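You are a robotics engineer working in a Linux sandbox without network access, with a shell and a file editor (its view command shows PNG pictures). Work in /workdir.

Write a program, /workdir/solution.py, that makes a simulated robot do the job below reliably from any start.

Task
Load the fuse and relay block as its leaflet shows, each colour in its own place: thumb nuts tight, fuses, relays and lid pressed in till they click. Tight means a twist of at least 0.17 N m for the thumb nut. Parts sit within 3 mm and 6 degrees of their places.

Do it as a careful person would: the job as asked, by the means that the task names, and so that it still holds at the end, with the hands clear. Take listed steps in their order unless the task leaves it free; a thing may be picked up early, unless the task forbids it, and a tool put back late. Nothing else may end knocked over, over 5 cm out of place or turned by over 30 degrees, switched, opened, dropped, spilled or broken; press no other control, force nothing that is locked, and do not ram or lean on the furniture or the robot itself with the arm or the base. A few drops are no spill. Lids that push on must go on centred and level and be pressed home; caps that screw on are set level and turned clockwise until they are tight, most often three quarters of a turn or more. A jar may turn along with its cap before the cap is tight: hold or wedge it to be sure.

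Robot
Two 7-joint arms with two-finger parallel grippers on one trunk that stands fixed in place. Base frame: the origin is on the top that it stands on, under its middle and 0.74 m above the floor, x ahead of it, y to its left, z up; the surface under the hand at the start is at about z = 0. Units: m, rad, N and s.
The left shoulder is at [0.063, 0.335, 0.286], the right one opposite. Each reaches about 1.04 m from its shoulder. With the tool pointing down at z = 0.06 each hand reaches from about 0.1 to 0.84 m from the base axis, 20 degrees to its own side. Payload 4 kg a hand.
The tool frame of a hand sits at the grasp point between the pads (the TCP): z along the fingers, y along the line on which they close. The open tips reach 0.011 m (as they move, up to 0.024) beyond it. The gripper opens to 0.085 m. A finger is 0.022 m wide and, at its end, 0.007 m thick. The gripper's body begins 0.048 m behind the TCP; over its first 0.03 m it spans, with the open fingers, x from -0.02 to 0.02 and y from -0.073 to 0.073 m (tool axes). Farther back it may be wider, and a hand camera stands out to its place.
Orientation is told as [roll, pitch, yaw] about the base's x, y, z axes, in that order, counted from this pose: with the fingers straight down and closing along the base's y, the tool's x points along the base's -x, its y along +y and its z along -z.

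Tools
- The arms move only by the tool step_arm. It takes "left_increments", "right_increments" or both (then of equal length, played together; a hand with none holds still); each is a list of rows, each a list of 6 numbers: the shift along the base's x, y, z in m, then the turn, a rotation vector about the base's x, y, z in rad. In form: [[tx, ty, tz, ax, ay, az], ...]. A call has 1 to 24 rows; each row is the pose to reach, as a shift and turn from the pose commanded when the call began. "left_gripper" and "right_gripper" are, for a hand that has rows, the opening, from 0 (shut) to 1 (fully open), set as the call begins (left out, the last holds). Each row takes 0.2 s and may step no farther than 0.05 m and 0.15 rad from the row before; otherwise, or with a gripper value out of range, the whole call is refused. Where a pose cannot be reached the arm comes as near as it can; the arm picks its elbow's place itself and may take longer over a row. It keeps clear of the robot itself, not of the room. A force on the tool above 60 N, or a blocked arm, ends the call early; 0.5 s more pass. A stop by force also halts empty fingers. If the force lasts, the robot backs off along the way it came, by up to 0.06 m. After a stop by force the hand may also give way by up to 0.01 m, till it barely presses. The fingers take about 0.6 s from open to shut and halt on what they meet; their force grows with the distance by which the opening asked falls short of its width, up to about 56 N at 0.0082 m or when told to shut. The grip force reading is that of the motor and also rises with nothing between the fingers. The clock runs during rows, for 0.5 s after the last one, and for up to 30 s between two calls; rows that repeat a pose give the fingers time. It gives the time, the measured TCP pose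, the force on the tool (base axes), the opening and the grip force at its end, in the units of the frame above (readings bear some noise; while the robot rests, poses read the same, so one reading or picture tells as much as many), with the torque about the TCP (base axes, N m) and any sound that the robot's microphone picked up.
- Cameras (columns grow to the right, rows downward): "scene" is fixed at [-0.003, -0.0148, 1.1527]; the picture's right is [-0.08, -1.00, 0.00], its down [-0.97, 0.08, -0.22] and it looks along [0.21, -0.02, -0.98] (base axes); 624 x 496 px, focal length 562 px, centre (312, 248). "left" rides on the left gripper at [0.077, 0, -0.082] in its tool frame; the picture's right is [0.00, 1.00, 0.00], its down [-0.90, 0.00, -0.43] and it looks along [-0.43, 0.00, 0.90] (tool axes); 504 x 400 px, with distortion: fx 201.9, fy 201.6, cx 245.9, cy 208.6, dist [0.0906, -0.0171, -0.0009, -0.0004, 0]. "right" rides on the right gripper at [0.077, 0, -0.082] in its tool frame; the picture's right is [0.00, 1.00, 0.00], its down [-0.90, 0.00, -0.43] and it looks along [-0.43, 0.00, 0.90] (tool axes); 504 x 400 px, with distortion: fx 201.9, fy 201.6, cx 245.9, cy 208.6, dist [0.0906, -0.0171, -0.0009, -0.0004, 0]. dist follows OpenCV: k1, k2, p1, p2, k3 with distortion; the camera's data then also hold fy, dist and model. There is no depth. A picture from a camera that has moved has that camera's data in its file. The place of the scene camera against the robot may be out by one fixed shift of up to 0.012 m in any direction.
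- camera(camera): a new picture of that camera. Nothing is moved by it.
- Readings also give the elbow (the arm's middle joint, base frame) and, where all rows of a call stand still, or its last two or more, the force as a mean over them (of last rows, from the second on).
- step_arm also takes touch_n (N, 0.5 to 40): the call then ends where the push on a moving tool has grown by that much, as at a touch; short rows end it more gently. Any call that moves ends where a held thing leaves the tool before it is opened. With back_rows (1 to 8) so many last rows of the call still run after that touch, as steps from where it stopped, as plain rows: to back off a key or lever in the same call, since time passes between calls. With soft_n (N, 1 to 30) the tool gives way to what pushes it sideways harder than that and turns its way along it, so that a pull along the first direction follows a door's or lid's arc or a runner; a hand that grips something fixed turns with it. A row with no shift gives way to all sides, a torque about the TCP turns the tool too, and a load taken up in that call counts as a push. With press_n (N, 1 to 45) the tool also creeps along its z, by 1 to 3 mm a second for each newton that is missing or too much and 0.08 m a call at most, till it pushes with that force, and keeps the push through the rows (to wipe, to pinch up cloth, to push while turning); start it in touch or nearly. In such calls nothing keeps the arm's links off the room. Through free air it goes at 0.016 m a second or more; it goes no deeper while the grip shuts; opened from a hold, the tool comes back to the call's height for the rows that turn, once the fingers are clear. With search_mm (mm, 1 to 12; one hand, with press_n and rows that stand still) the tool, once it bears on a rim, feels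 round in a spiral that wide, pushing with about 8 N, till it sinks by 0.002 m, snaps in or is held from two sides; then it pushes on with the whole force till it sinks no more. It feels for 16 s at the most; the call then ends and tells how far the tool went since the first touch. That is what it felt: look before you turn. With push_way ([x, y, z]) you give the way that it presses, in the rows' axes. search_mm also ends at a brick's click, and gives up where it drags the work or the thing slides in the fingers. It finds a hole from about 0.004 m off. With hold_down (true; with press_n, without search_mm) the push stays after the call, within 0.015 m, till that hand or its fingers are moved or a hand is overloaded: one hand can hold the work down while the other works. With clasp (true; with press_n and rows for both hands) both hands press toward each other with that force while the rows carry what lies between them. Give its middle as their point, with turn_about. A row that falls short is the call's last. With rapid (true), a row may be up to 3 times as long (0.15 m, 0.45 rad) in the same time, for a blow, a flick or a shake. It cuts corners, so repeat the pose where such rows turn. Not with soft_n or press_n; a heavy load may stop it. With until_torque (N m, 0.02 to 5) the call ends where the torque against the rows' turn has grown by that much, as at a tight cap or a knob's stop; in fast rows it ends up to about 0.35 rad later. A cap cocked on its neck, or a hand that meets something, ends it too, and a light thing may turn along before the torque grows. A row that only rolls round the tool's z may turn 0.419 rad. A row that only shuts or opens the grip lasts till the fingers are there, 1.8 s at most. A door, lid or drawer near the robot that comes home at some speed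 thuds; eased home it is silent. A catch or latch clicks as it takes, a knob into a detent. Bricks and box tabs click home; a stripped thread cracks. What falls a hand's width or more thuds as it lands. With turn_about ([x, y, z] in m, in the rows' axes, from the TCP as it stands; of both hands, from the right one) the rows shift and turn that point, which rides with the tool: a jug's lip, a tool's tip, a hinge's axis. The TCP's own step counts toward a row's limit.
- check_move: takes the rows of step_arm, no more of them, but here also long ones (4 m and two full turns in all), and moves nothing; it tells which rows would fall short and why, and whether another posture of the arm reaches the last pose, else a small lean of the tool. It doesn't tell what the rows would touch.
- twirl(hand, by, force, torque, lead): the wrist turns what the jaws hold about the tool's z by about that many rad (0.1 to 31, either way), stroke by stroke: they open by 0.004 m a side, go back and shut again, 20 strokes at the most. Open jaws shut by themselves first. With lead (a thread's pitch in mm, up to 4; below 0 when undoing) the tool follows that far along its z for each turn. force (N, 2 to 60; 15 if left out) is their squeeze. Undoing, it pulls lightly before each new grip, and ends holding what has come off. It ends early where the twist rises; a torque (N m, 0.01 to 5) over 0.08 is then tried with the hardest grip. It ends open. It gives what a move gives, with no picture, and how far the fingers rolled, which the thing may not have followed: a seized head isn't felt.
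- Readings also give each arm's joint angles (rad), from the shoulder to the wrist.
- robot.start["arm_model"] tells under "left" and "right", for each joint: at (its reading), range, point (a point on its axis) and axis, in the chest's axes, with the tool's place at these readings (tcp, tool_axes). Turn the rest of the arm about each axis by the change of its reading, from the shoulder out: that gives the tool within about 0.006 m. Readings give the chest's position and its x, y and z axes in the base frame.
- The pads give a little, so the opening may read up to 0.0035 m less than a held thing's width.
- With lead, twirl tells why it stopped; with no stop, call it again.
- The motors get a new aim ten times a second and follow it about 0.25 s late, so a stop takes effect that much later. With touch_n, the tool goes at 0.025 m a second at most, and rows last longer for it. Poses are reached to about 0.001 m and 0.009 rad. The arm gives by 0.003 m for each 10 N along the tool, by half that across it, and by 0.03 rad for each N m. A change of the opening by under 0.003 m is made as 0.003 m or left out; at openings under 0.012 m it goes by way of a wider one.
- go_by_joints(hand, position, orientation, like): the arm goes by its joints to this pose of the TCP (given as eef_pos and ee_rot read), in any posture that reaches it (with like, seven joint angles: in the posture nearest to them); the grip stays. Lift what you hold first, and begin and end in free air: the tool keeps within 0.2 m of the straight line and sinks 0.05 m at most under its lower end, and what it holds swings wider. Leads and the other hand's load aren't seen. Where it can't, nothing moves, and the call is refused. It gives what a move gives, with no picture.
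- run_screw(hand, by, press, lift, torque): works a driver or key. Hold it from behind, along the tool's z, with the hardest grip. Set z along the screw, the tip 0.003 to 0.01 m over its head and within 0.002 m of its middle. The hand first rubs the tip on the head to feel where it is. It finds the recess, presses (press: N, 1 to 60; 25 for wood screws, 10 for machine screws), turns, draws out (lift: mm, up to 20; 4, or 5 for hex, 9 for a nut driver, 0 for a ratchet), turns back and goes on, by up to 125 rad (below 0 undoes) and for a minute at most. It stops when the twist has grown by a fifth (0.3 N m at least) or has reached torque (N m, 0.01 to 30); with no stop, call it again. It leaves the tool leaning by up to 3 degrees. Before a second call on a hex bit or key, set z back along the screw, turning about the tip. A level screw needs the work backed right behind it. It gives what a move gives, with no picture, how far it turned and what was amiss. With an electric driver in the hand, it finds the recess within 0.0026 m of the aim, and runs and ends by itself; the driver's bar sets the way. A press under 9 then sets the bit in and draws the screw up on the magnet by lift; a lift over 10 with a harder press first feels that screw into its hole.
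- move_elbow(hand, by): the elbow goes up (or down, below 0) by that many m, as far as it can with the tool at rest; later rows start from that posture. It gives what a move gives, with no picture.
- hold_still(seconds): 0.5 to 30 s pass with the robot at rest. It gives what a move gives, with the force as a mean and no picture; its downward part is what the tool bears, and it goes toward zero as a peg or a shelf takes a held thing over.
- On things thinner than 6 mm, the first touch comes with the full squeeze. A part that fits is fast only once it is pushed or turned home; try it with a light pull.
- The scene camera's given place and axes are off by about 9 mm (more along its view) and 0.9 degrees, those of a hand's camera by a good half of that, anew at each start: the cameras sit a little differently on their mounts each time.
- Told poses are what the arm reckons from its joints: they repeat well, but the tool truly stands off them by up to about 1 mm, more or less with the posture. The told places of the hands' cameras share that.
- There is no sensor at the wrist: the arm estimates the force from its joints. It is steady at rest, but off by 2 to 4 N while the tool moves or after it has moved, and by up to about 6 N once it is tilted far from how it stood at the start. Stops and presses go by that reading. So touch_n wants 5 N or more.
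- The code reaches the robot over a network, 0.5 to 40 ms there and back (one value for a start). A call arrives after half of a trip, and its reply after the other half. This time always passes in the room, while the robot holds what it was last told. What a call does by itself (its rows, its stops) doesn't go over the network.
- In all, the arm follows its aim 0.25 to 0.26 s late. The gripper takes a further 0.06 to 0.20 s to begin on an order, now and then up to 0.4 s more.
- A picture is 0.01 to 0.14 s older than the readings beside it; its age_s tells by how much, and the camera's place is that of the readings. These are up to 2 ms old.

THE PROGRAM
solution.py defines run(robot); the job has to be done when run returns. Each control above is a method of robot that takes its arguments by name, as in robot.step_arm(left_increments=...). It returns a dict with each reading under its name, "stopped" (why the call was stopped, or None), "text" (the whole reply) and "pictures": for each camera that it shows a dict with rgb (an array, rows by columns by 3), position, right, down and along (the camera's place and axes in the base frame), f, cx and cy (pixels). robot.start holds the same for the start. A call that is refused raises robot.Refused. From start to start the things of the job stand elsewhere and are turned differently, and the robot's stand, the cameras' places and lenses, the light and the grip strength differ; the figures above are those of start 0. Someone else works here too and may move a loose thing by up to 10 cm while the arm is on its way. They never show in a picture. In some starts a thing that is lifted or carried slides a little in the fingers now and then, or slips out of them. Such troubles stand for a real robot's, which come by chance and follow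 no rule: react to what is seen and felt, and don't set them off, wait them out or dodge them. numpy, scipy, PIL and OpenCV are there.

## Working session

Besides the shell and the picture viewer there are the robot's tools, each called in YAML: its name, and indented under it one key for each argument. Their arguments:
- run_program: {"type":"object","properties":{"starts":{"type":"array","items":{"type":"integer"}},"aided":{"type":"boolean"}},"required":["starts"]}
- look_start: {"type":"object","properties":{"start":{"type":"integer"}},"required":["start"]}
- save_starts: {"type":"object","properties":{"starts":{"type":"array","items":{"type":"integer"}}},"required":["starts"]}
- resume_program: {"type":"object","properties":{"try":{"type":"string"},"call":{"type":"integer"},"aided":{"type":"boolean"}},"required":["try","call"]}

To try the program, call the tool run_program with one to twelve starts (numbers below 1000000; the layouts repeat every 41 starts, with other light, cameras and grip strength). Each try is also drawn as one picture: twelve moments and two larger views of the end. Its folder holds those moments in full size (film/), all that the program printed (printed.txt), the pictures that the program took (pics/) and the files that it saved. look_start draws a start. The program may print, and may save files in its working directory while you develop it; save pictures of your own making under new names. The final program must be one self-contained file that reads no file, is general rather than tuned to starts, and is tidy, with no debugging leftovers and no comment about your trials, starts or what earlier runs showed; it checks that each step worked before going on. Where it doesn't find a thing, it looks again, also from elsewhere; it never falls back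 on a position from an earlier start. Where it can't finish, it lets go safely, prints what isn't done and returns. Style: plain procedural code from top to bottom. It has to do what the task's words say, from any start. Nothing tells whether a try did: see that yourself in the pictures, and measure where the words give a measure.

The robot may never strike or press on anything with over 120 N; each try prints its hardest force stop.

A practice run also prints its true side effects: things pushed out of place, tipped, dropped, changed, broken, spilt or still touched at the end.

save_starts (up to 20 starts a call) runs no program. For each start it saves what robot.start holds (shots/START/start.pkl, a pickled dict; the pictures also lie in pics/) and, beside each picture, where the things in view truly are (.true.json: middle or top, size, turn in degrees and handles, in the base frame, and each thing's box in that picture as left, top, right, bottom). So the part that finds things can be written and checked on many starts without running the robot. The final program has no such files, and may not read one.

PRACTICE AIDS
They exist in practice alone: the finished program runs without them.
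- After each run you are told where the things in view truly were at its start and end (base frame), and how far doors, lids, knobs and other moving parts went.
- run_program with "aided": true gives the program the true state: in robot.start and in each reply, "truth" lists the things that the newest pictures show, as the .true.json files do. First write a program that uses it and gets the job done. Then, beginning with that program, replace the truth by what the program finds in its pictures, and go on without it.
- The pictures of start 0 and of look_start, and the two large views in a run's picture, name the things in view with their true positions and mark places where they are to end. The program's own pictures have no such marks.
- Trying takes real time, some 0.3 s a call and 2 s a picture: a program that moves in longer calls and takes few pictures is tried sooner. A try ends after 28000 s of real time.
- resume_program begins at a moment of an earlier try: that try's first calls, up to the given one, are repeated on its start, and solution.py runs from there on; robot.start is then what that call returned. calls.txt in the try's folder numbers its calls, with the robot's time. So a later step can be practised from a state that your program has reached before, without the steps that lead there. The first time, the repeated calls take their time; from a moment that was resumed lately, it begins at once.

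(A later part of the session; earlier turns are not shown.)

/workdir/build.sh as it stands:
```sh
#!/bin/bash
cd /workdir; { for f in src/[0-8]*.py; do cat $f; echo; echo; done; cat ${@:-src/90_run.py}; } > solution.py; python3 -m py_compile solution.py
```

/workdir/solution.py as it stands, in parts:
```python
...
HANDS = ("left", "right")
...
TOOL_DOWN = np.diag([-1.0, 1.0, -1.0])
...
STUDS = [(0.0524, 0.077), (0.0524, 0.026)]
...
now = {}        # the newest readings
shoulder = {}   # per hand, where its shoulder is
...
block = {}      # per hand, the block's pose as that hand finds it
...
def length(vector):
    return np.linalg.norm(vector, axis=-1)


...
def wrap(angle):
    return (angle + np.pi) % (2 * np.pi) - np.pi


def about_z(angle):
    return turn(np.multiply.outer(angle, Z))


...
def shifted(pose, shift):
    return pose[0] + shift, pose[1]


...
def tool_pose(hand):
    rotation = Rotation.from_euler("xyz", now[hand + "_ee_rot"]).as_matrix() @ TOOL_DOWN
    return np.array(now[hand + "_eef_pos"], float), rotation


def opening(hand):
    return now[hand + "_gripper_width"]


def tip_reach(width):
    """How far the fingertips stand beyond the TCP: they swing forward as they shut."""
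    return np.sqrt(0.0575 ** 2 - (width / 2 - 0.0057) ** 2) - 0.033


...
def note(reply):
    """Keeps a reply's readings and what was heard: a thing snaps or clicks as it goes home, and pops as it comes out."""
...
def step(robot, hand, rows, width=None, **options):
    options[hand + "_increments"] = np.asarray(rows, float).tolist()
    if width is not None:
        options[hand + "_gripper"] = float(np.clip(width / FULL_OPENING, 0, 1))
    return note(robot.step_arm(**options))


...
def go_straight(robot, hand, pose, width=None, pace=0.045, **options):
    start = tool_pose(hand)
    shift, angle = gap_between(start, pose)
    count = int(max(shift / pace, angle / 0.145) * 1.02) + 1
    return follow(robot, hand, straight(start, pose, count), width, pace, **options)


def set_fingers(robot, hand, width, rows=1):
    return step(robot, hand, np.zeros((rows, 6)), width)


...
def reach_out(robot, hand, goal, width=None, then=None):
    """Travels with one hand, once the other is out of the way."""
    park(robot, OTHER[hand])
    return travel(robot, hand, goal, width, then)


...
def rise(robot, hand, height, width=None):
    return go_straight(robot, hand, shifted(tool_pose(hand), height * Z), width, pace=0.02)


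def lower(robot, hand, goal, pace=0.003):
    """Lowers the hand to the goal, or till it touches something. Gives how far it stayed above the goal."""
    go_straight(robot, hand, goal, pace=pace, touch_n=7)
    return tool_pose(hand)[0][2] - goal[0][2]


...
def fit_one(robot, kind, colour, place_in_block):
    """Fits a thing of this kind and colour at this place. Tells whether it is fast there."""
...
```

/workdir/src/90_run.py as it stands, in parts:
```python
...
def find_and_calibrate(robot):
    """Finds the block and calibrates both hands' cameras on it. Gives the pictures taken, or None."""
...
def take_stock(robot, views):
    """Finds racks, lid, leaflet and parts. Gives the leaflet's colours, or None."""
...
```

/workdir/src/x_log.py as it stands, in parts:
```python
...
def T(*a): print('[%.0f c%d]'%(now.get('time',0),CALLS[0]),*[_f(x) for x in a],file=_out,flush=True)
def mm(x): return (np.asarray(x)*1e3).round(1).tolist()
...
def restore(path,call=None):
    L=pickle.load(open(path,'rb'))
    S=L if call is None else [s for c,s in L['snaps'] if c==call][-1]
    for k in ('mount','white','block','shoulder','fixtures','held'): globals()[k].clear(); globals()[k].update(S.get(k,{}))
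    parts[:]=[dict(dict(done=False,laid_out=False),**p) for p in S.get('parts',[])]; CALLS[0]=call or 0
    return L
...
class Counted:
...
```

```bash
cd /workdir; head -32 runs/054_start124/trace.txt | cut -c1-200
```

```text
[1700 c776] pull yellow fuse [273.3, 4.4, 42.0] True
[1704 c778] gripped p [272.8, 4.5, 75.1] F [-3.1, -2.2, 3.9] w 8.9 | 
[1708 c781]       step p [273.6, 4.4, 87.8] F [0.6, -1.1, 2.6] w 8.9 | heard: pop
[1708 c781] pulled p [273.6, 4.4, 87.8] F [0.6, -1.1, 2.6] w 8.9 | heard: pop
[1711 c785] pull green fuse [319.4, 60.3, 42.0] True
[1716 c787] gripped p [319.4, 60.5, 74.3] F [-1.2, -0.1, 1.3] w 9.2 | 
[1718 c789]       step p [320.7, 60.0, 85.1] F [-2.1, 2.3, 0.3] w 9.2 | heard: pop
[1718 c789] pulled p [320.7, 60.0, 85.1] F [-2.1, 2.3, 0.3] w 9.2 | heard: pop
[1726 c794] stirred [[273.6, 4.4, 87.8], [346.2, -623.6, 330.9], [320.7, 60.0, 85.1], [346.2, -623.6, 330.9]]
[1734 c798]   !press_in green fuse True False
[1734 c798]   !lost green fuse [319.4, 60.3, 42.0] True
[1734 c798] == green fuse [-5.0, 101.0]
[1774 c818]   closer [449.9, 81.7, 4.5] up[1.0, 0.0, 0.0] true-bel [0.1, 0.3, 0.5] tilt 90 yaw -102.0
[1774 c818]   looked for green fuse [449.9, 81.7, 4.5] up[1.0, 0.0, 0.0] None true-bel [0.1, 0.3, 0.5] tilt 90 yaw -102.0
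[1774 c818]   take left stage [449.9, 81.7, 4.5] up[1.0, 0.0, 0.0] v0.4 w29 gap8 tilt0
[1784 c822]     refit [-0.8, 0.8, 0.0] 1.9deg fill 0.83 true-bel [0.9, -0.6, 0.5] tilt 90 yaw -102.0
[1790 c825]       step p [448.3, 75.9, 30.2] F [-1.4, -1.9, -0.4] w 0.0 | stopped in row 1 (left hand): the held thing left the tool
[1790 c825]   !lost green fuse [448.3, 75.9, 30.2] True
[1791 c826]   !take failed
[1831 c847]   closer [510.7, 80.6, 4.5] up[1.0, 0.0, 0.0] true-bel [1.3, 1.4, 0.5] tilt 90 yaw -101.0
[1831 c847]   looked for green fuse [510.7, 80.6, 4.5] up[1.0, 0.0, 0.0] None true-bel [1.3, 1.4, 0.5] tilt 90 yaw -101.0
[1831 c847]   !nudge green fuse [510.7, 80.6, 4.5] up[1.0, 0.0, 0.0] ('left', [505.2, 102.7, 26.7], [0.0, 0.0, -1.0], [-37.3, -139.1, 0.0])
[1860 c856]   !lost green fuse [473.9, -58.0, 5.3] True
[1903 c878]   closer [473.6, -54.9, 4.5] up[1.0, 0.0, 0.0] true-bel [0.4, 0.9, 0.5] tilt 90 yaw -102.0
[1903 c878]   looked for green fuse [473.6, -54.9, 4.5] up[1.0, 0.0, 0.0] None true-bel [0.4, 0.9, 0.5] tilt 90 yaw -102.0
[1903 c878]   take left stage [473.6, -54.9, 4.5] up[1.0, 0.0, 0.0] v2.1 w29 gap8 tilt0
[1911 c881]     refit [0.8, -0.5, 0.0] 0.3deg fill 0.86 true-bel [-0.5, 1.3, 0.5] tilt 90 yaw -102.0
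[1932 c893]     refit [-0.8, 0.1, 0.0] 0.7deg fill 0.85 true-bel [1.2, 0.8, 0.5] tilt 90 yaw 90.0
[1932 c893]     set down True [574.6, 279.1, 4.5] [-0.8, 0.1, 0.0]
[1932 c893]   take left direct [573.8, 279.2, 4.5] up[1.0, 0.0, 0.0] v0.2 w29 gap8 tilt60
[1934 c896]     refit [0.0, -1.1, 0.0] 1.1deg fill 0.93 true-bel [1.2, 1.9, 0.5] tilt 90 yaw 90.0
[1947 c903]     held: seen [0, 0, 0] 0mrad true-bel [0.4, 0.1, 1.1] tilt 1 yaw 89.0
```

```bash
cd /workdir && grep -h -E "twirl|tight" runs/041_start124/trace.txt | cut -c1-220; cat > src/x_e16.py <<'F'
def run(robot):
    L=restore('/workdir/runs/041_start124/log.pkl',772); note(robot.start); robot=Counted(robot)
    def nut_yaw(p):
        r=robot.camera(camera='left')
        c=[t for t in r.get('truth') or [] if t['name']=='thumb nut' and length(np.array(t['centre'])-p['pose'][0])<.01]
        return [(t['yaw'],t['centre'][2]) for t in c]
    def tz(): return note(robot.hold_still(seconds=2))['left_wrist_torque'][2]
    try:
        nuts=[p for p in parts if p['kind']=='thumb nut']
        for p,sign in zip(nuts,(-1,1)):
            goal=(p['pose'][0]*[1,1,0]+(.069+tip_reach(.0245))*Z,about_z(np.pi/2)@TOOL_DOWN)
            T('nut',mm(p['pose'][0]),reach_out(robot,'left',shifted(goal,.04*Z),.036,goal),nut_yaw(p))
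            lower(robot,'left',goal); T('free',[tz() for _ in range(3)])
            set_fingers(robot,'left',0); T('gripped',[tz() for _ in range(3)],mm(opening('left')),nut_yaw(p))
            y0=now['left_ee_rot'][2]
            for k in range(14):
                step(robot,'left',[[0,0,0,0,0,sign*.012]]*2); t=tz()
                T('  turn',sign,k,round(now['left_ee_rot'][2]-y0,3),'tz',t,nut_yaw(p) if k%2 else '')
                if abs(t)>.55: break
            set_fingers(robot,'left',.036); rise(robot,'left',.05); T('after',nut_yaw(p))
    except Exception: T(traceback.format_exc()); print('CRASH')
F
./build.sh src/90_run.py src/x_log.py src/x_e16.py; python3 -c "import ast;ast.parse(open('solution.py').read())"
```

```text
[285 c170]       twirl 12.008 [377.0, 36.7, 94.1] None [-0.05, 0.09, 0.0]
[333 c172]       twirl 12.008 [377.4, 37.2, 94.3] None [0.03, 0.28, 0.04]
[383 c174]       twirl 12.008 [377.4, 36.4, 94.4] None [-0.01, 0.07, -0.07]
[442 c176]       twirl 1.344 [376.8, 36.9, 95.4] the twist at the wrist rose to the torque asked for [0.0, 0.32, -0.06]
[466 c178]       twirl 0.017 [377.0, 36.6, 96.0] the twist at the wrist rose to the torque asked for [-0.23, 0.39, -0.06]
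[477 c178]     tight True p [377.0, 36.6, 96.0] F [2.2, 1.5, -1.4] w 35.6 | fingers rolled: 0.017 strokes: 2 stopped: the twist at the wrist rose to the torque asked for
[499 c195]       twirl 12.008 [377.6, -14.3, 94.0] None [0.07, 0.21, -0.07]
[547 c197]       twirl 12.008 [376.4, -14.7, 94.8] None [-0.34, -0.06, 0.05]
[604 c199]       twirl 12.008 [376.9, -14.4, 94.8] None [0.06, 0.14, 0.07]
[664 c201]       twirl 1.693 [377.0, -14.5, 95.8] the twist at the wrist rose to the torque asked for [-0.16, 0.18, 0.0]
[689 c203]       twirl 0.175 [377.1, -14.5, 96.9] the twist at the wrist rose to the torque asked for [-0.33, 0.22, 0.05]
[700 c203]     tight True p [377.1, -14.5, 96.9] F [1.1, 1.5, -0.6] w 35.6 | fingers rolled: 0.175 strokes: 2 stopped: the twist at the wrist rose to the torque asked for
```

resume_program:
  try: "041_start124"
  call: 772
  aided: true

```text
start 124: the program ran to its end; ended at 1846 s after 102 calls; force stops 0; side effects: none; picture: runs/055_start124/film.png
truly, at the start (base frame, m): main fuse middle [0.149, 0.383, 0.007], turned 170.0 degrees; maxi fuse middle [0.373, -0.432, 0.005], turned 92.0 degrees; maxi fuse middle [0.461, -0.119, 0.005], turned 20.0 degrees; maxi fuse middle [0.16, -0.089, 0.005], turned 176.0 degrees; maxi fuse middle [0.56, -0.358, 0.005], turned 158.0 degrees; maxi fuse middle [0.474, -0.181, 0.005], turned 103.0 degrees; maxi fuse middle [0.189, -0.294, 0.005], turned 155.0 degrees; maxi fuse middle [0.179, -0.151, 0.005], turned -10.0 degrees; plug-in relay middle [0.434, -0.523, 0.011], turned 153.0 degrees; plug-in relay middle [0.481, -0.038, 0.011], turned 102.0 degrees; plug-in relay middle [0.362, -0.187, 0.011], turned 45.0 degrees; plug-in relay middle [0.235, -0.487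, 0.011], turned 7.0 degrees; plug-in relay middle [0.583, -0.291, 0.011], turned 72.0 degrees; thumb nut middle [0.218, 0.091, 0.013], turned -155.0 degrees; thumb nut middle [0.214, 0.18, 0.013], turned 31.0 degrees; fuse block lid middle [0.391, 0.236, 0.036], turned -92.0 degrees
truly, at the end (base frame, m): main fuse middle [0.377, 0.012, 0.059], turned 90.0 degrees; maxi fuse middle [0.32, 0.005, 0.042], turned 90.0 degrees; maxi fuse middle [0.274, 0.033, 0.042], turned -90.0 degrees; maxi fuse middle [0.274, 0.005, 0.041], turned -90.0 degrees; maxi fuse middle [0.274, -0.023, 0.042], turned 90.0 degrees; maxi fuse middle [0.32, 0.061, 0.042], turned -90.0 degrees; maxi fuse middle [0.32, 0.033, 0.042], turned -90.0 degrees; maxi fuse middle [0.274, 0.061, 0.041], turned 90.0 degrees; maxi fuse middle [0.32, -0.023, 0.042], turned 90.0 degrees; plug-in relay middle [0.325, -0.13, 0.046], turned -90.0 degrees; plug-in relay middle [0.374, -0.13, 0.046], turned -90.0 degrees; plug-in relay middle [0.276, -0.08, 0.046], turned -90.0 degrees; plug-in relay middle [0.374, -0.08, 0.046], turned -90.0 degrees; plug-in relay middle [0.325, -0.08, 0.046], turned -90.0 degrees; thumb nut middle [0.377, 0.037, 0.067], turned 66.0 degrees; thumb nut middle [0.377, -0.014, 0.066], turned -48.0 degrees
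```

```bash
cd /workdir; cat runs/055_start124/trace.txt | cut -c1-200
```

```text
[1700 c777] nut [376.6, -14.8, 66.5] True []
[1711 c781] free [0.17, 0.17, 0.17]
[1720 c786] gripped [0.24, 0.1, 0.11] 24.3 []
[1723 c788]   turn -1 0 -0.009 tz 0.01 
[1727 c791]   turn -1 1 -0.021 tz 0.26 []
[1730 c793]   turn -1 2 -0.035 tz 0.17 
[1734 c796]   turn -1 3 -0.046 tz 0.21 []
[1737 c798]   turn -1 4 -0.057 tz -0.2 
[1741 c801]   turn -1 5 -0.07 tz 0.3 []
[1744 c803]   turn -1 6 -0.084 tz 0.08 
[1748 c806]   turn -1 7 -0.096 tz 0.14 []
[1752 c808]   turn -1 8 -0.11 tz -0.12 
[1756 c811]   turn -1 9 -0.12 tz 0.09 []
[1759 c813]   turn -1 10 -0.134 tz -0.22 
[1762 c816]   turn -1 11 -0.147 tz -0.21 []
[1766 c818]   turn -1 12 -0.159 tz 0.08 
[1770 c821]   turn -1 13 -0.173 tz -0.15 []
[1773 c824] after []
[1774 c827] nut [376.7, 36.2, 66.5] True [(52.0, 0.066)]
[1785 c831] free [0.28, 0.28, 0.27]
[1794 c836] gripped [0.03, -0.03, 0.42] 24.3 [(54.0, 0.066)]
[1797 c838]   turn 1 0 0.012 tz -0.18 
[1800 c841]   turn 1 1 0.026 tz -0.15 [(56.0, 0.066)]
[1804 c843]   turn 1 2 0.034 tz 0.24 
[1807 c846]   turn 1 3 0.047 tz -0.08 [(58.0, 0.066)]
[1811 c848]   turn 1 4 0.059 tz 0.23 
[1814 c851]   turn 1 5 0.071 tz 0.05 [(60.0, 0.066)]
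[1818 c853]   turn 1 6 0.084 tz 0.17 
[1821 c856]   turn 1 7 0.096 tz 0.41 [(61.0, 0.066)]
[1826 c858]   turn 1 8 0.11 tz 0.31 
[1829 c861]   turn 1 9 0.119 tz 0.03 [(63.0, 0.067)]
[1832 c863]   turn 1 10 0.133 tz 0.06 
[1836 c866]   turn 1 11 0.146 tz 0.37 [(65.0, 0.067)]
[1840 c868]   turn 1 12 0.155 tz 0.07 
[1843 c871]   turn 1 13 0.169 tz 0.21 [(66.0, 0.067)]
[1846 c874] after [(66.0, 0.067)]
```

```bash
cd /workdir && cat > src/x_e16.py <<'F'
def run(robot):
    L=restore('/workdir/runs/041_start124/log.pkl',772); note(robot.start); robot=Counted(robot)
    def nut_yaw(p,h):
        for cam in (h,'scene'):
            r=robot.camera(camera=cam)
            c=[t for t in r.get('truth') or [] if t['name']=='thumb nut' and length(np.array(t['centre'])-p['pose'][0])<.01]
            if c: return [(t['yaw'],t['centre'][2]) for t in c]
    def tz(h,n=10):
        v=[note(robot.hold_still(seconds=.5))[h+'_wrist_torque'][2] for _ in range(n)]
        return '%.2f+-%.2f'%(np.mean(v),np.std(v)/n**.5)
    try:
        nuts=sorted([p for p in parts if p['kind']=='thumb nut'],key=lambda p:p['pose'][0][1])
        for p,h in zip(nuts,('right','right')):
            goal=(p['pose'][0]*[1,1,0]+(.069+tip_reach(.0245))*Z+(block[h][0]-block['left'][0]),about_z(np.pi/2)@TOOL_DOWN)
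            T('nut',h,mm(p['pose'][0]),reach_out(robot,h,shifted(goal,.04*Z),.036,goal),nut_yaw(p,h))
            lower(robot,h,goal); T('free',tz(h,3))
            set_fingers(robot,h,0); T('gripped',tz(h),mm(opening(h)),nut_yaw(p,h),now[h+'_contact_force'])
            y0=now[h+'_ee_rot'][2]
            for k,d in enumerate([-.02]*4+[.02]*8 if p is nuts[0] else [.01]*8):
                step(robot,h,[[0,0,0,0,0,d]]*2); t=tz(h)
                T('  turn',d,k,round(now[h+'_ee_rot'][2]-y0,3),'tz',t,nut_yaw(p,h) if k%2 else '')
            set_fingers(robot,h,.036); T('open',tz(h,3)); rise(robot,h,.05); T('after',nut_yaw(p,h))
    except Exception: T(traceback.format_exc()); print('CRASH')
F
./build.sh src/90_run.py src/x_log.py src/x_e16.py; python3 -c "import ast;ast.parse(open('solution.py').read())"
```

```text
(no output)
```

resume_program:
  try: "041_start124"
  call: 772
  aided: true

```text
start 124: the program ran to its end; ended at 1965 s after 289 calls; force stops 0; side effects: none; picture: runs/056_start124/film.png
truly, at the start (base frame, m): main fuse middle [0.149, 0.383, 0.007], turned 170.0 degrees; maxi fuse middle [0.373, -0.432, 0.005], turned 92.0 degrees; maxi fuse middle [0.461, -0.119, 0.005], turned 20.0 degrees; maxi fuse middle [0.16, -0.089, 0.005], turned 176.0 degrees; maxi fuse middle [0.56, -0.358, 0.005], turned 158.0 degrees; maxi fuse middle [0.474, -0.181, 0.005], turned 103.0 degrees; maxi fuse middle [0.189, -0.294, 0.005], turned 155.0 degrees; maxi fuse middle [0.179, -0.151, 0.005], turned -10.0 degrees; plug-in relay middle [0.434, -0.523, 0.011], turned 153.0 degrees; plug-in relay middle [0.481, -0.038, 0.011], turned 102.0 degrees; plug-in relay middle [0.362, -0.187, 0.011], turned 45.0 degrees; plug-in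 relay middle [0.235, -0.487, 0.011], turned 7.0 degrees; plug-in relay middle [0.583, -0.291, 0.011], turned 72.0 degrees; thumb nut middle [0.218, 0.091, 0.013], turned -155.0 degrees; thumb nut middle [0.214, 0.18, 0.013], turned 31.0 degrees; fuse block lid middle [0.391, 0.236, 0.036], turned -92.0 degrees
truly, at the end (base frame, m): main fuse middle [0.377, 0.012, 0.059], turned 90.0 degrees; maxi fuse middle [0.32, 0.005, 0.042], turned 90.0 degrees; maxi fuse middle [0.274, 0.033, 0.042], turned -90.0 degrees; maxi fuse middle [0.274, 0.005, 0.041], turned -90.0 degrees; maxi fuse middle [0.274, -0.023, 0.042], turned 90.0 degrees; maxi fuse middle [0.32, 0.061, 0.042], turned -90.0 degrees; maxi fuse middle [0.32, 0.033, 0.042], turned -90.0 degrees; maxi fuse middle [0.274, 0.061, 0.041], turned 90.0 degrees; maxi fuse middle [0.32, -0.023, 0.042], turned 90.0 degrees; plug-in relay middle [0.325, -0.13, 0.046], turned -90.0 degrees; plug-in relay middle [0.276, -0.13, 0.046], turned -90.0 degrees; plug-in relay middle [0.374, -0.13, 0.046], turned -90.0 degrees; plug-in relay middle [0.276, -0.08, 0.046], turned -90.0 degrees; plug-in relay middle [0.374, -0.08, 0.046], turned -90.0 degrees; plug-in relay middle [0.325, -0.08, 0.046], turned -90.0 degrees; thumb nut middle [0.377, 0.037, 0.066], turned 61.0 degrees
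```

```bash
cd /workdir; cat runs/056_start124/trace.txt | cut -c1-200
```

```text
[1694 c776] nut right [376.6, -14.8, 66.5] True None
[1700 c780] free 0.02+-0.00
[1712 c793] gripped 0.09+-0.04 24.3 None [3.4, -0.7, 0.8]
[1723 c804]   turn -0.02 0 -0.021 tz 0.18+-0.04 
[1734 c817]   turn -0.02 1 -0.042 tz 0.17+-0.05 None
[1745 c828]   turn -0.02 2 -0.065 tz -0.05+-0.04 
[1756 c841]   turn -0.02 3 -0.084 tz 0.05+-0.05 None
[1768 c852]   turn 0.02 4 -0.067 tz -0.00+-0.07 
[1779 c865]   turn 0.02 5 -0.049 tz -0.05+-0.05 None
[1790 c876]   turn 0.02 6 -0.023 tz -0.02+-0.06 
[1801 c889]   turn 0.02 7 -0.005 tz -0.06+-0.06 None
[1812 c900]   turn 0.02 8 0.016 tz -0.00+-0.05 
[1824 c913]   turn 0.02 9 0.038 tz 0.01+-0.05 None
[1835 c924]   turn 0.02 10 0.061 tz 0.11+-0.06 
[1846 c937]   turn 0.02 11 0.078 tz 0.01+-0.05 None
[1850 c941] open -0.08+-0.00
[1852 c944] after None
[1853 c947] nut right [376.7, 36.2, 66.5] True [(53.0, 0.066)]
[1859 c951] free -0.09+-0.00
[1870 c963] gripped -0.07+-0.05 24.3 [(54.0, 0.066)] [0.3, -0.7, -0.3]
[1882 c974]   turn 0.01 0 0.009 tz -0.06+-0.06 
[1893 c986]   turn 0.01 1 0.019 tz -0.09+-0.06 [(57.0, 0.066)]
[1904 c997]   turn 0.01 2 0.028 tz -0.03+-0.06 
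[1915 c1009]   turn 0.01 3 0.038 tz -0.03+-0.05 [(59.0, 0.066)]
[1926 c1020]   turn 0.01 4 0.047 tz -0.03+-0.07 
[1938 c1032]   turn 0.01 5 0.056 tz -0.03+-0.05 [(60.0, 0.066)]
[1949 c1043]   turn 0.01 6 0.066 tz 0.00+-0.04 
[1960 c1055]   turn 0.01 7 0.078 tz -0.00+-0.06 [(61.0, 0.066)]
[1964 c1059] open -0.03+-0.00
[1965 c1061] after [(61.0, 0.066)]
```

```bash
cd /workdir && cat > src/x_e16.py <<'F'
def run(robot):
    L=restore('/workdir/runs/041_start124/log.pkl',772); note(robot.start); robot=Counted(robot)
    h='right'
    p=sorted([p for p in parts if p['kind']=='thumb nut'],key=lambda p:p['pose'][0][1])[1]
    goal=(p['pose'][0]*[1,1,0]+(.069+tip_reach(.0245))*Z+(block[h][0]-block['left'][0]),about_z(np.pi/2)@TOOL_DOWN)
    def nut_yaw():
        for cam in (h,'scene','left'):
            r=robot.camera(camera=cam)
            c=[t for t in r.get('truth') or [] if t['name']=='thumb nut' and length(np.array(t['centre'])-p['pose'][0])<.01]
            if c: return [(t['yaw'],t['centre'][2]) for t in c]
    def back():
        set_fingers(robot,h,.036); go_straight(robot,h,goal)
    try:
        reach_out(robot,h,shifted(goal,.04*Z),.036,goal); T('as left',nut_yaw())
        lower(robot,h,goal); set_fingers(robot,h,0)
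        step(robot,h,np.outer(np.arange(1,9)*.1,[0,0,0,0,0,1])); back(); T('loosened',nut_yaw())
        for tq in (.05,.1,.14,.17,.21,.25,.25,.3,.4,.5,.7,1.0):
            r=note(robot.twirl(hand=h,by=2,force=15,torque=tq,lead=1.25)); txt=r['text']
            back(); T('twirl',tq,nut_yaw(),'crack' in txt)
    except Exception: T(traceback.format_exc()); print('CRASH')
F
./build.sh src/90_run.py src/x_log.py src/x_e16.py; python3 -c "import ast;ast.parse(open('solution.py').read())"
```

```text
(no output)
```

resume_program:
  try: "041_start124"
  call: 772
  aided: true

```text
start 124: the program ran to its end; ended at 1872 s after 57 calls; force stops 0; side effects: none; picture: runs/057_start124/film.png
truly, at the start (base frame, m): main fuse middle [0.149, 0.383, 0.007], turned 170.0 degrees; maxi fuse middle [0.373, -0.432, 0.005], turned 92.0 degrees; maxi fuse middle [0.461, -0.119, 0.005], turned 20.0 degrees; maxi fuse middle [0.16, -0.089, 0.005], turned 176.0 degrees; maxi fuse middle [0.56, -0.358, 0.005], turned 158.0 degrees; maxi fuse middle [0.474, -0.181, 0.005], turned 103.0 degrees; maxi fuse middle [0.189, -0.294, 0.005], turned 155.0 degrees; maxi fuse middle [0.179, -0.151, 0.005], turned -10.0 degrees; plug-in relay middle [0.434, -0.523, 0.011], turned 153.0 degrees; plug-in relay middle [0.481, -0.038, 0.011], turned 102.0 degrees; plug-in relay middle [0.362, -0.187, 0.011], turned 45.0 degrees; plug-in relay middle [0.235, -0.487, 0.011], turned 7.0 degrees; plug-in relay middle [0.583, -0.291, 0.011], turned 72.0 degrees; thumb nut middle [0.218, 0.091, 0.013], turned -155.0 degrees; thumb nut middle [0.214, 0.18, 0.013], turned 31.0 degrees; fuse block lid middle [0.391, 0.236, 0.036], turned -92.0 degrees
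truly, at the end (base frame, m): main fuse middle [0.377, 0.012, 0.059], turned 90.0 degrees; maxi fuse middle [0.32, 0.005, 0.042], turned 90.0 degrees; maxi fuse middle [0.274, 0.033, 0.042], turned -90.0 degrees; maxi fuse middle [0.274, 0.005, 0.041], turned -90.0 degrees; maxi fuse middle [0.274, -0.023, 0.042], turned 90.0 degrees; maxi fuse middle [0.32, 0.061, 0.042], turned -90.0 degrees; maxi fuse middle [0.32, 0.033, 0.042], turned -90.0 degrees; maxi fuse middle [0.274, 0.061, 0.041], turned 90.0 degrees; maxi fuse middle [0.32, -0.023, 0.042], turned 90.0 degrees; plug-in relay middle [0.325, -0.13, 0.046], turned -90.0 degrees; plug-in relay middle [0.276, -0.13, 0.046], turned -90.0 degrees; plug-in relay middle [0.374, -0.13, 0.046], turned -90.0 degrees; plug-in relay middle [0.276, -0.08, 0.046], turned -90.0 degrees; plug-in relay middle [0.374, -0.08, 0.046], turned -90.0 degrees; plug-in relay middle [0.325, -0.08, 0.046], turned -90.0 degrees; thumb nut middle [0.377, 0.037, 0.066], turned 31.0 degrees
```

```bash
cd /workdir; cat runs/057_start124/trace.txt | cut -c1-200
```

```text
[1694 c775] as left [(52.0, 0.066)]
[1704 c781] loosened [(98.0, 0.067)]
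[1704 c782]       twirl 0.471 [377.0, 36.8, 93.7] the twist at the wrist rose to the torque asked for [-0.18, 0.1, 0.01]
[1719 c785] twirl 0.05 [(65.0, 0.066)] False
[1719 c786]       twirl 0.035 [376.7, 35.5, 92.7] the twist at the wrist rose to the torque asked for [-0.2, 0.06, -0.02]
[1732 c789] twirl 0.1 [(53.0, 0.066)] False
[1732 c790]       twirl 0.0 [377.1, 36.3, 93.4] the twist at the wrist rose to the torque asked for [-0.21, 0.1, 0.01]
[1745 c793] twirl 0.14 [(52.0, 0.066)] False
[1745 c794]       twirl 0.0 [377.3, 35.7, 92.9] the twist at the wrist rose to the torque asked for [-0.22, 0.0, -0.03]
[1757 c797] twirl 0.17 [(52.0, 0.066)] False
[1757 c798]       twirl 0.0 [377.1, 37.0, 92.8] the twist at the wrist rose to the torque asked for [-0.08, 0.26, 0.01]
[1770 c801] twirl 0.21 [(52.0, 0.066)] False
[1770 c802]       twirl 0.0 [376.9, 35.8, 92.7] the twist at the wrist rose to the torque asked for [-0.33, 0.08, -0.04]
[1783 c805] twirl 0.25 [(52.0, 0.066)] False
[1783 c806]       twirl 0.017 [377.0, 35.6, 93.2] the twist at the wrist rose to the torque asked for [-0.12, 0.13, -0.07]
[1796 c809] twirl 0.25 [(52.0, 0.066)] False
[1796 c810]       twirl 0.017 [377.0, 36.8, 93.1] the twist at the wrist rose to the torque asked for [-0.14, 0.0, -0.03]
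[1810 c813] twirl 0.3 [(49.0, 0.066)] False
[1810 c814]       twirl 0.017 [376.9, 35.2, 92.8] the twist at the wrist rose to the torque asked for [-0.2, 0.1, -0.06]
[1822 c817] twirl 0.4 [(50.0, 0.066)] False
[1822 c818]       twirl 0.017 [377.1, 36.5, 93.4] the twist at the wrist rose to the torque asked for [0.03, 0.2, -0.04]
[1835 c821] twirl 0.5 [(47.0, 0.066)] False
[1835 c822]       twirl 0.628 [376.6, 37.2, 92.5] the twist at the wrist rose to the torque asked for [-0.11, 0.05, -0.05]
[1852 c825] twirl 0.7 [(33.0, 0.066)] False
[1852 c826]       twirl 2.007 [378.2, 36.9, 93.4] None [-0.37, 0.18, -0.01]
[1872 c829] twirl 1.0 [(31.0, 0.066)] False
```

```bash
cd /workdir; cat > src/x_e16.py <<'F'
def run(robot):
    L=restore('/workdir/runs/041_start124/log.pkl',772); note(robot.start); robot=Counted(robot)
    h='right'
    p=sorted([p for p in parts if p['kind']=='thumb nut'],key=lambda p:p['pose'][0][1])[1]
    goal=(p['pose'][0]*[1,1,0]+(.069+tip_reach(.0245))*Z+(block[h][0]-block['left'][0]),about_z(np.pi/2)@TOOL_DOWN)
    def nut_yaw():
        for cam in (h,'scene','left'):
            r=robot.camera(camera=cam)
            c=[t for t in r.get('truth') or [] if t['name']=='thumb nut' and length(np.array(t['centre'])-p['pose'][0])<.01]
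            if c: return c[0]['yaw']
    def back():
        set_fingers(robot,h,.036); go_straight(robot,h,goal)
    def tz(n=3): return [now[h+'_wrist_torque'][2]]+[note(robot.hold_still(seconds=.5))[h+'_wrist_torque'][2] for _ in range(n)]
    try:
        reach_out(robot,h,shifted(goal,.04*Z),.036,goal); T('as left',nut_yaw())
        lower(robot,h,goal)
        for under in (.001,.0035):
            set_fingers(robot,h,0); w=opening(h); y=nut_yaw()
            step(robot,h,np.outer(np.linspace(0,np.radians(80-y),9)[1:],[0,0,0,0,0,1])); back(); T('loosened',nut_yaw(),'free',tz(1))
            set_fingers(robot,h,w+.0005-under); T('grip',under,now[h+'_finger_force'],mm(opening(h)),nut_yaw(),tz())
            y0=now[h+'_ee_rot'][2]
            for k in range(14):
                step(robot,h,[[0,0,0,0,0,-.07]]); t=tz(2)
                T('  hand',round(np.degrees(now[h+'_ee_rot'][2]-y0),1),'nut',nut_yaw(),'tz',t)
            back(); T('after',nut_yaw(),'free',tz(1))
    except Exception: T(traceback.format_exc()); print('CRASH')
F
./build.sh src/90_run.py src/x_log.py src/x_e16.py; python3 -c "import ast;ast.parse(open('solution.py').read())"
```

```text
(no output)
```

resume_program:
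  try: "041_start124"
  call: 772
  aided: true

```text
start 124: the program ran to its end; ended at 1805 s after 148 calls; force stops 0; side effects: none; picture: runs/058_start124/film.png
truly, at the start (base frame, m): main fuse middle [0.149, 0.383, 0.007], turned 170.0 degrees; maxi fuse middle [0.373, -0.432, 0.005], turned 92.0 degrees; maxi fuse middle [0.461, -0.119, 0.005], turned 20.0 degrees; maxi fuse middle [0.16, -0.089, 0.005], turned 176.0 degrees; maxi fuse middle [0.56, -0.358, 0.005], turned 158.0 degrees; maxi fuse middle [0.474, -0.181, 0.005], turned 103.0 degrees; maxi fuse middle [0.189, -0.294, 0.005], turned 155.0 degrees; maxi fuse middle [0.179, -0.151, 0.005], turned -10.0 degrees; plug-in relay middle [0.434, -0.523, 0.011], turned 153.0 degrees; plug-in relay middle [0.481, -0.038, 0.011], turned 102.0 degrees; plug-in relay middle [0.362, -0.187, 0.011], turned 45.0 degrees; plug-in relay middle [0.235, -0.487, 0.011], turned 7.0 degrees; plug-in relay middle [0.583, -0.291, 0.011], turned 72.0 degrees; thumb nut middle [0.218, 0.091, 0.013], turned -155.0 degrees; thumb nut middle [0.214, 0.18, 0.013], turned 31.0 degrees; fuse block lid middle [0.391, 0.236, 0.036], turned -92.0 degrees
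truly, at the end (base frame, m): main fuse middle [0.377, 0.012, 0.059], turned 90.0 degrees; maxi fuse middle [0.32, 0.005, 0.042], turned 90.0 degrees; maxi fuse middle [0.274, 0.033, 0.042], turned -90.0 degrees; maxi fuse middle [0.274, 0.005, 0.041], turned -90.0 degrees; maxi fuse middle [0.274, -0.023, 0.042], turned 90.0 degrees; maxi fuse middle [0.32, 0.061, 0.042], turned -90.0 degrees; maxi fuse middle [0.32, 0.033, 0.042], turned -90.0 degrees; maxi fuse middle [0.274, 0.061, 0.041], turned 90.0 degrees; maxi fuse middle [0.32, -0.023, 0.042], turned 90.0 degrees; plug-in relay middle [0.325, -0.13, 0.046], turned -90.0 degrees; plug-in relay middle [0.276, -0.13, 0.046], turned -90.0 degrees; plug-in relay middle [0.374, -0.13, 0.046], turned -90.0 degrees; plug-in relay middle [0.276, -0.08, 0.046], turned -90.0 degrees; plug-in relay middle [0.374, -0.08, 0.046], turned -90.0 degrees; plug-in relay middle [0.325, -0.08, 0.046], turned -90.0 degrees; thumb nut middle [0.377, 0.037, 0.066], turned 58.0 degrees
```

```bash
cd /workdir; cat runs/058_start124/trace.txt | cut -c1-200
```

```text
[1694 c775] as left 52.0
[1704 c783] loosened 80.0 free [0.0, -0.01]
[1708 c788] grip 0.001 1.6 24.0 80.0 [0.03, 0.03, 0.03, 0.03]
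[1711 c792]   hand -3.8 nut 76.0 tz [-0.04, -0.04, -0.04]
[1714 c796]   hand -7.8 nut 72.0 tz [-0.18, -0.17, -0.17]
[1716 c800]   hand -11.8 nut 69.0 tz [-0.06, -0.07, -0.06]
[1719 c804]   hand -15.8 nut 67.0 tz [0.11, 0.1, 0.1]
[1722 c808]   hand -20.0 nut 67.0 tz [0.02, 0.0, 0.01]
[1725 c812]   hand -23.8 nut 67.0 tz [-0.06, -0.07, -0.07]
[1728 c816]   hand -28.0 nut 67.0 tz [-0.02, -0.05, -0.04]
[1730 c820]   hand -32.0 nut 67.0 tz [-0.08, -0.08, -0.09]
[1733 c824]   hand -36.1 nut 67.0 tz [-0.1, -0.09, -0.09]
[1736 c828]   hand -39.9 nut 67.0 tz [-0.05, -0.08, -0.08]
[1739 c832]   hand -44.0 nut 67.0 tz [-0.11, -0.12, -0.11]
[1742 c836]   hand -47.9 nut 67.0 tz [0.04, 0.04, 0.04]
[1745 c840]   hand -52.2 nut 67.0 tz [-0.04, -0.06, -0.07]
[1747 c844]   hand -56.2 nut 67.0 tz [-0.04, -0.04, -0.04]
[1751 c848] after 67.0 free [-0.07, -0.06]
[1758 c855] loosened 80.0 free [0.03, 0.03]
[1762 c860] grip 0.0035 17.4 24.0 80.0 [0.03, 0.02, 0.02, 0.03]
[1765 c864]   hand -4.0 nut 76.0 tz [-0.13, -0.14, -0.15]
[1768 c868]   hand -7.9 nut 72.0 tz [0.04, 0.02, 0.02]
[1770 c872]   hand -12.1 nut 68.0 tz [-0.04, -0.07, -0.08]
[1773 c876]   hand -15.9 nut 64.0 tz [-0.02, 0.0, 0.04]
[1776 c880]   hand -20.1 nut 61.0 tz [0.16, 0.08, 0.09]
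[1779 c884]   hand -23.9 nut 59.0 tz [0.19, 0.22, 0.18]
[1782 c888]   hand -27.8 nut 58.0 tz [0.15, 0.09, 0.02]
[1784 c892]   hand -31.9 nut 58.0 tz [0.18, 0.11, 0.01]
[1787 c896]   hand -36.1 nut 58.0 tz [0.08, -0.06, -0.04]
[1790 c900]   hand -40.0 nut 58.0 tz [-0.03, -0.11, -0.13]
[1793 c904]   hand -43.9 nut 58.0 tz [0.0, 0.0, -0.13]
[1796 c908]   hand -47.9 nut 58.0 tz [0.32, 0.2, 0.16]
[1798 c912]   hand -52.1 nut 58.0 tz [0.16, 0.15, 0.05]
[1801 c916]   hand -56.1 nut 58.0 tz [0.12, 0.05, 0.02]
[1805 c920] after 58.0 free [0.0, 0.0]
```

```bash
cd /workdir
grep -h -B1 "tight True" runs/04[1-5]*/trace.txt runs/039*/trace.txt | grep twirl | awk '{print $4}' | sort -n | awk '{a[NR]=$1} END{print NR, a[int(NR*.25)], a[int(NR*.5)], a[int(NR*.75)], a[int(NR*.9)], a[NR]}'
cat > src/x_e17.py <<'F'
def run(robot):
    global NUT_TORQUE
    robot=Counted(robot); note(robot.start)
    for hand in HANDS:
        points = robot.start["arm_model"][hand]["point"]
        shoulder[hand] = np.array([*points[0][:2], points[1][2]]) + robot.start["chest position"]
    try:
        views=find_and_calibrate(robot); take_stock(robot,views)
        fit_one(robot,"main fuse", "orange", (*np.mean(STUDS, 0), np.pi / 2))
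        for stud,tq in zip(STUDS,(.25,.4)):
            NUT_TORQUE=tq
            if not fit_one(robot,"thumb nut","red",(*stud,0)): return
            p=[p for p in parts if p.get('place')==(*stud,0)][0]; h=p['hand']
            goal=(p['pose'][0]*[1,1,0]+(.069+tip_reach(.0245))*Z,tool_pose(h)[1])
            def nut_yaw():
                for cam in (h,'scene'):
                    r=robot.camera(camera=cam)
                    c=[t for t in r.get('truth') or [] if t['name']=='thumb nut' and length(np.array(t['centre'])-p['pose'][0])<.01]
                    if c: return c[0]['yaw']
                return np.nan
            def look():
                set_fingers(robot,h,.036); go_straight(robot,h,shifted(goal,.04*Z),pace=.02); y=nut_yaw(); lower(robot,h,goal); return y
            def roll(deg): step(robot,h,np.outer(np.linspace(0,np.radians(deg),13)[1:],[0,0,0,0,0,1]))
            y_end=look()
            set_fingers(robot,h,0); w=opening(h); roll(45); y_loose=look()
            set_fingers(robot,h,w-.0005); f1=now[h+'_finger_force']; roll(-60); y_light=look()
            set_fingers(robot,h,w-.003); f2=now[h+'_finger_force']; roll(-40); y_mid=look()
            set_fingers(robot,h,0); f3=now[h+'_finger_force']; roll(-80); txt=now['text']; y_hard=look()
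            d=lambda y: round(float(np.degrees(wrap(np.radians(y_light-y)))))
            msg='asked %.2f: past light grip (%.1f N) by: END %s | loose %s | %.0f N %s | %.0f N %s crack %s'%(tq,f1,d(y_end),d(y_loose),f2,d(y_mid),f3,d(y_hard),'crack' in txt)
            print(msg); T(msg); set_fingers(robot,h,.036); rise(robot,h,.04)
    except Exception: T(traceback.format_exc()); print('CRASH')
F
./build.sh src/90_run.py src/x_log.py src/x_e17.py; python3 -c "import ast;ast.parse(open('solution.py').read())"
```

```text
96 0.0 0.017 0.017 0.122 3.089
```

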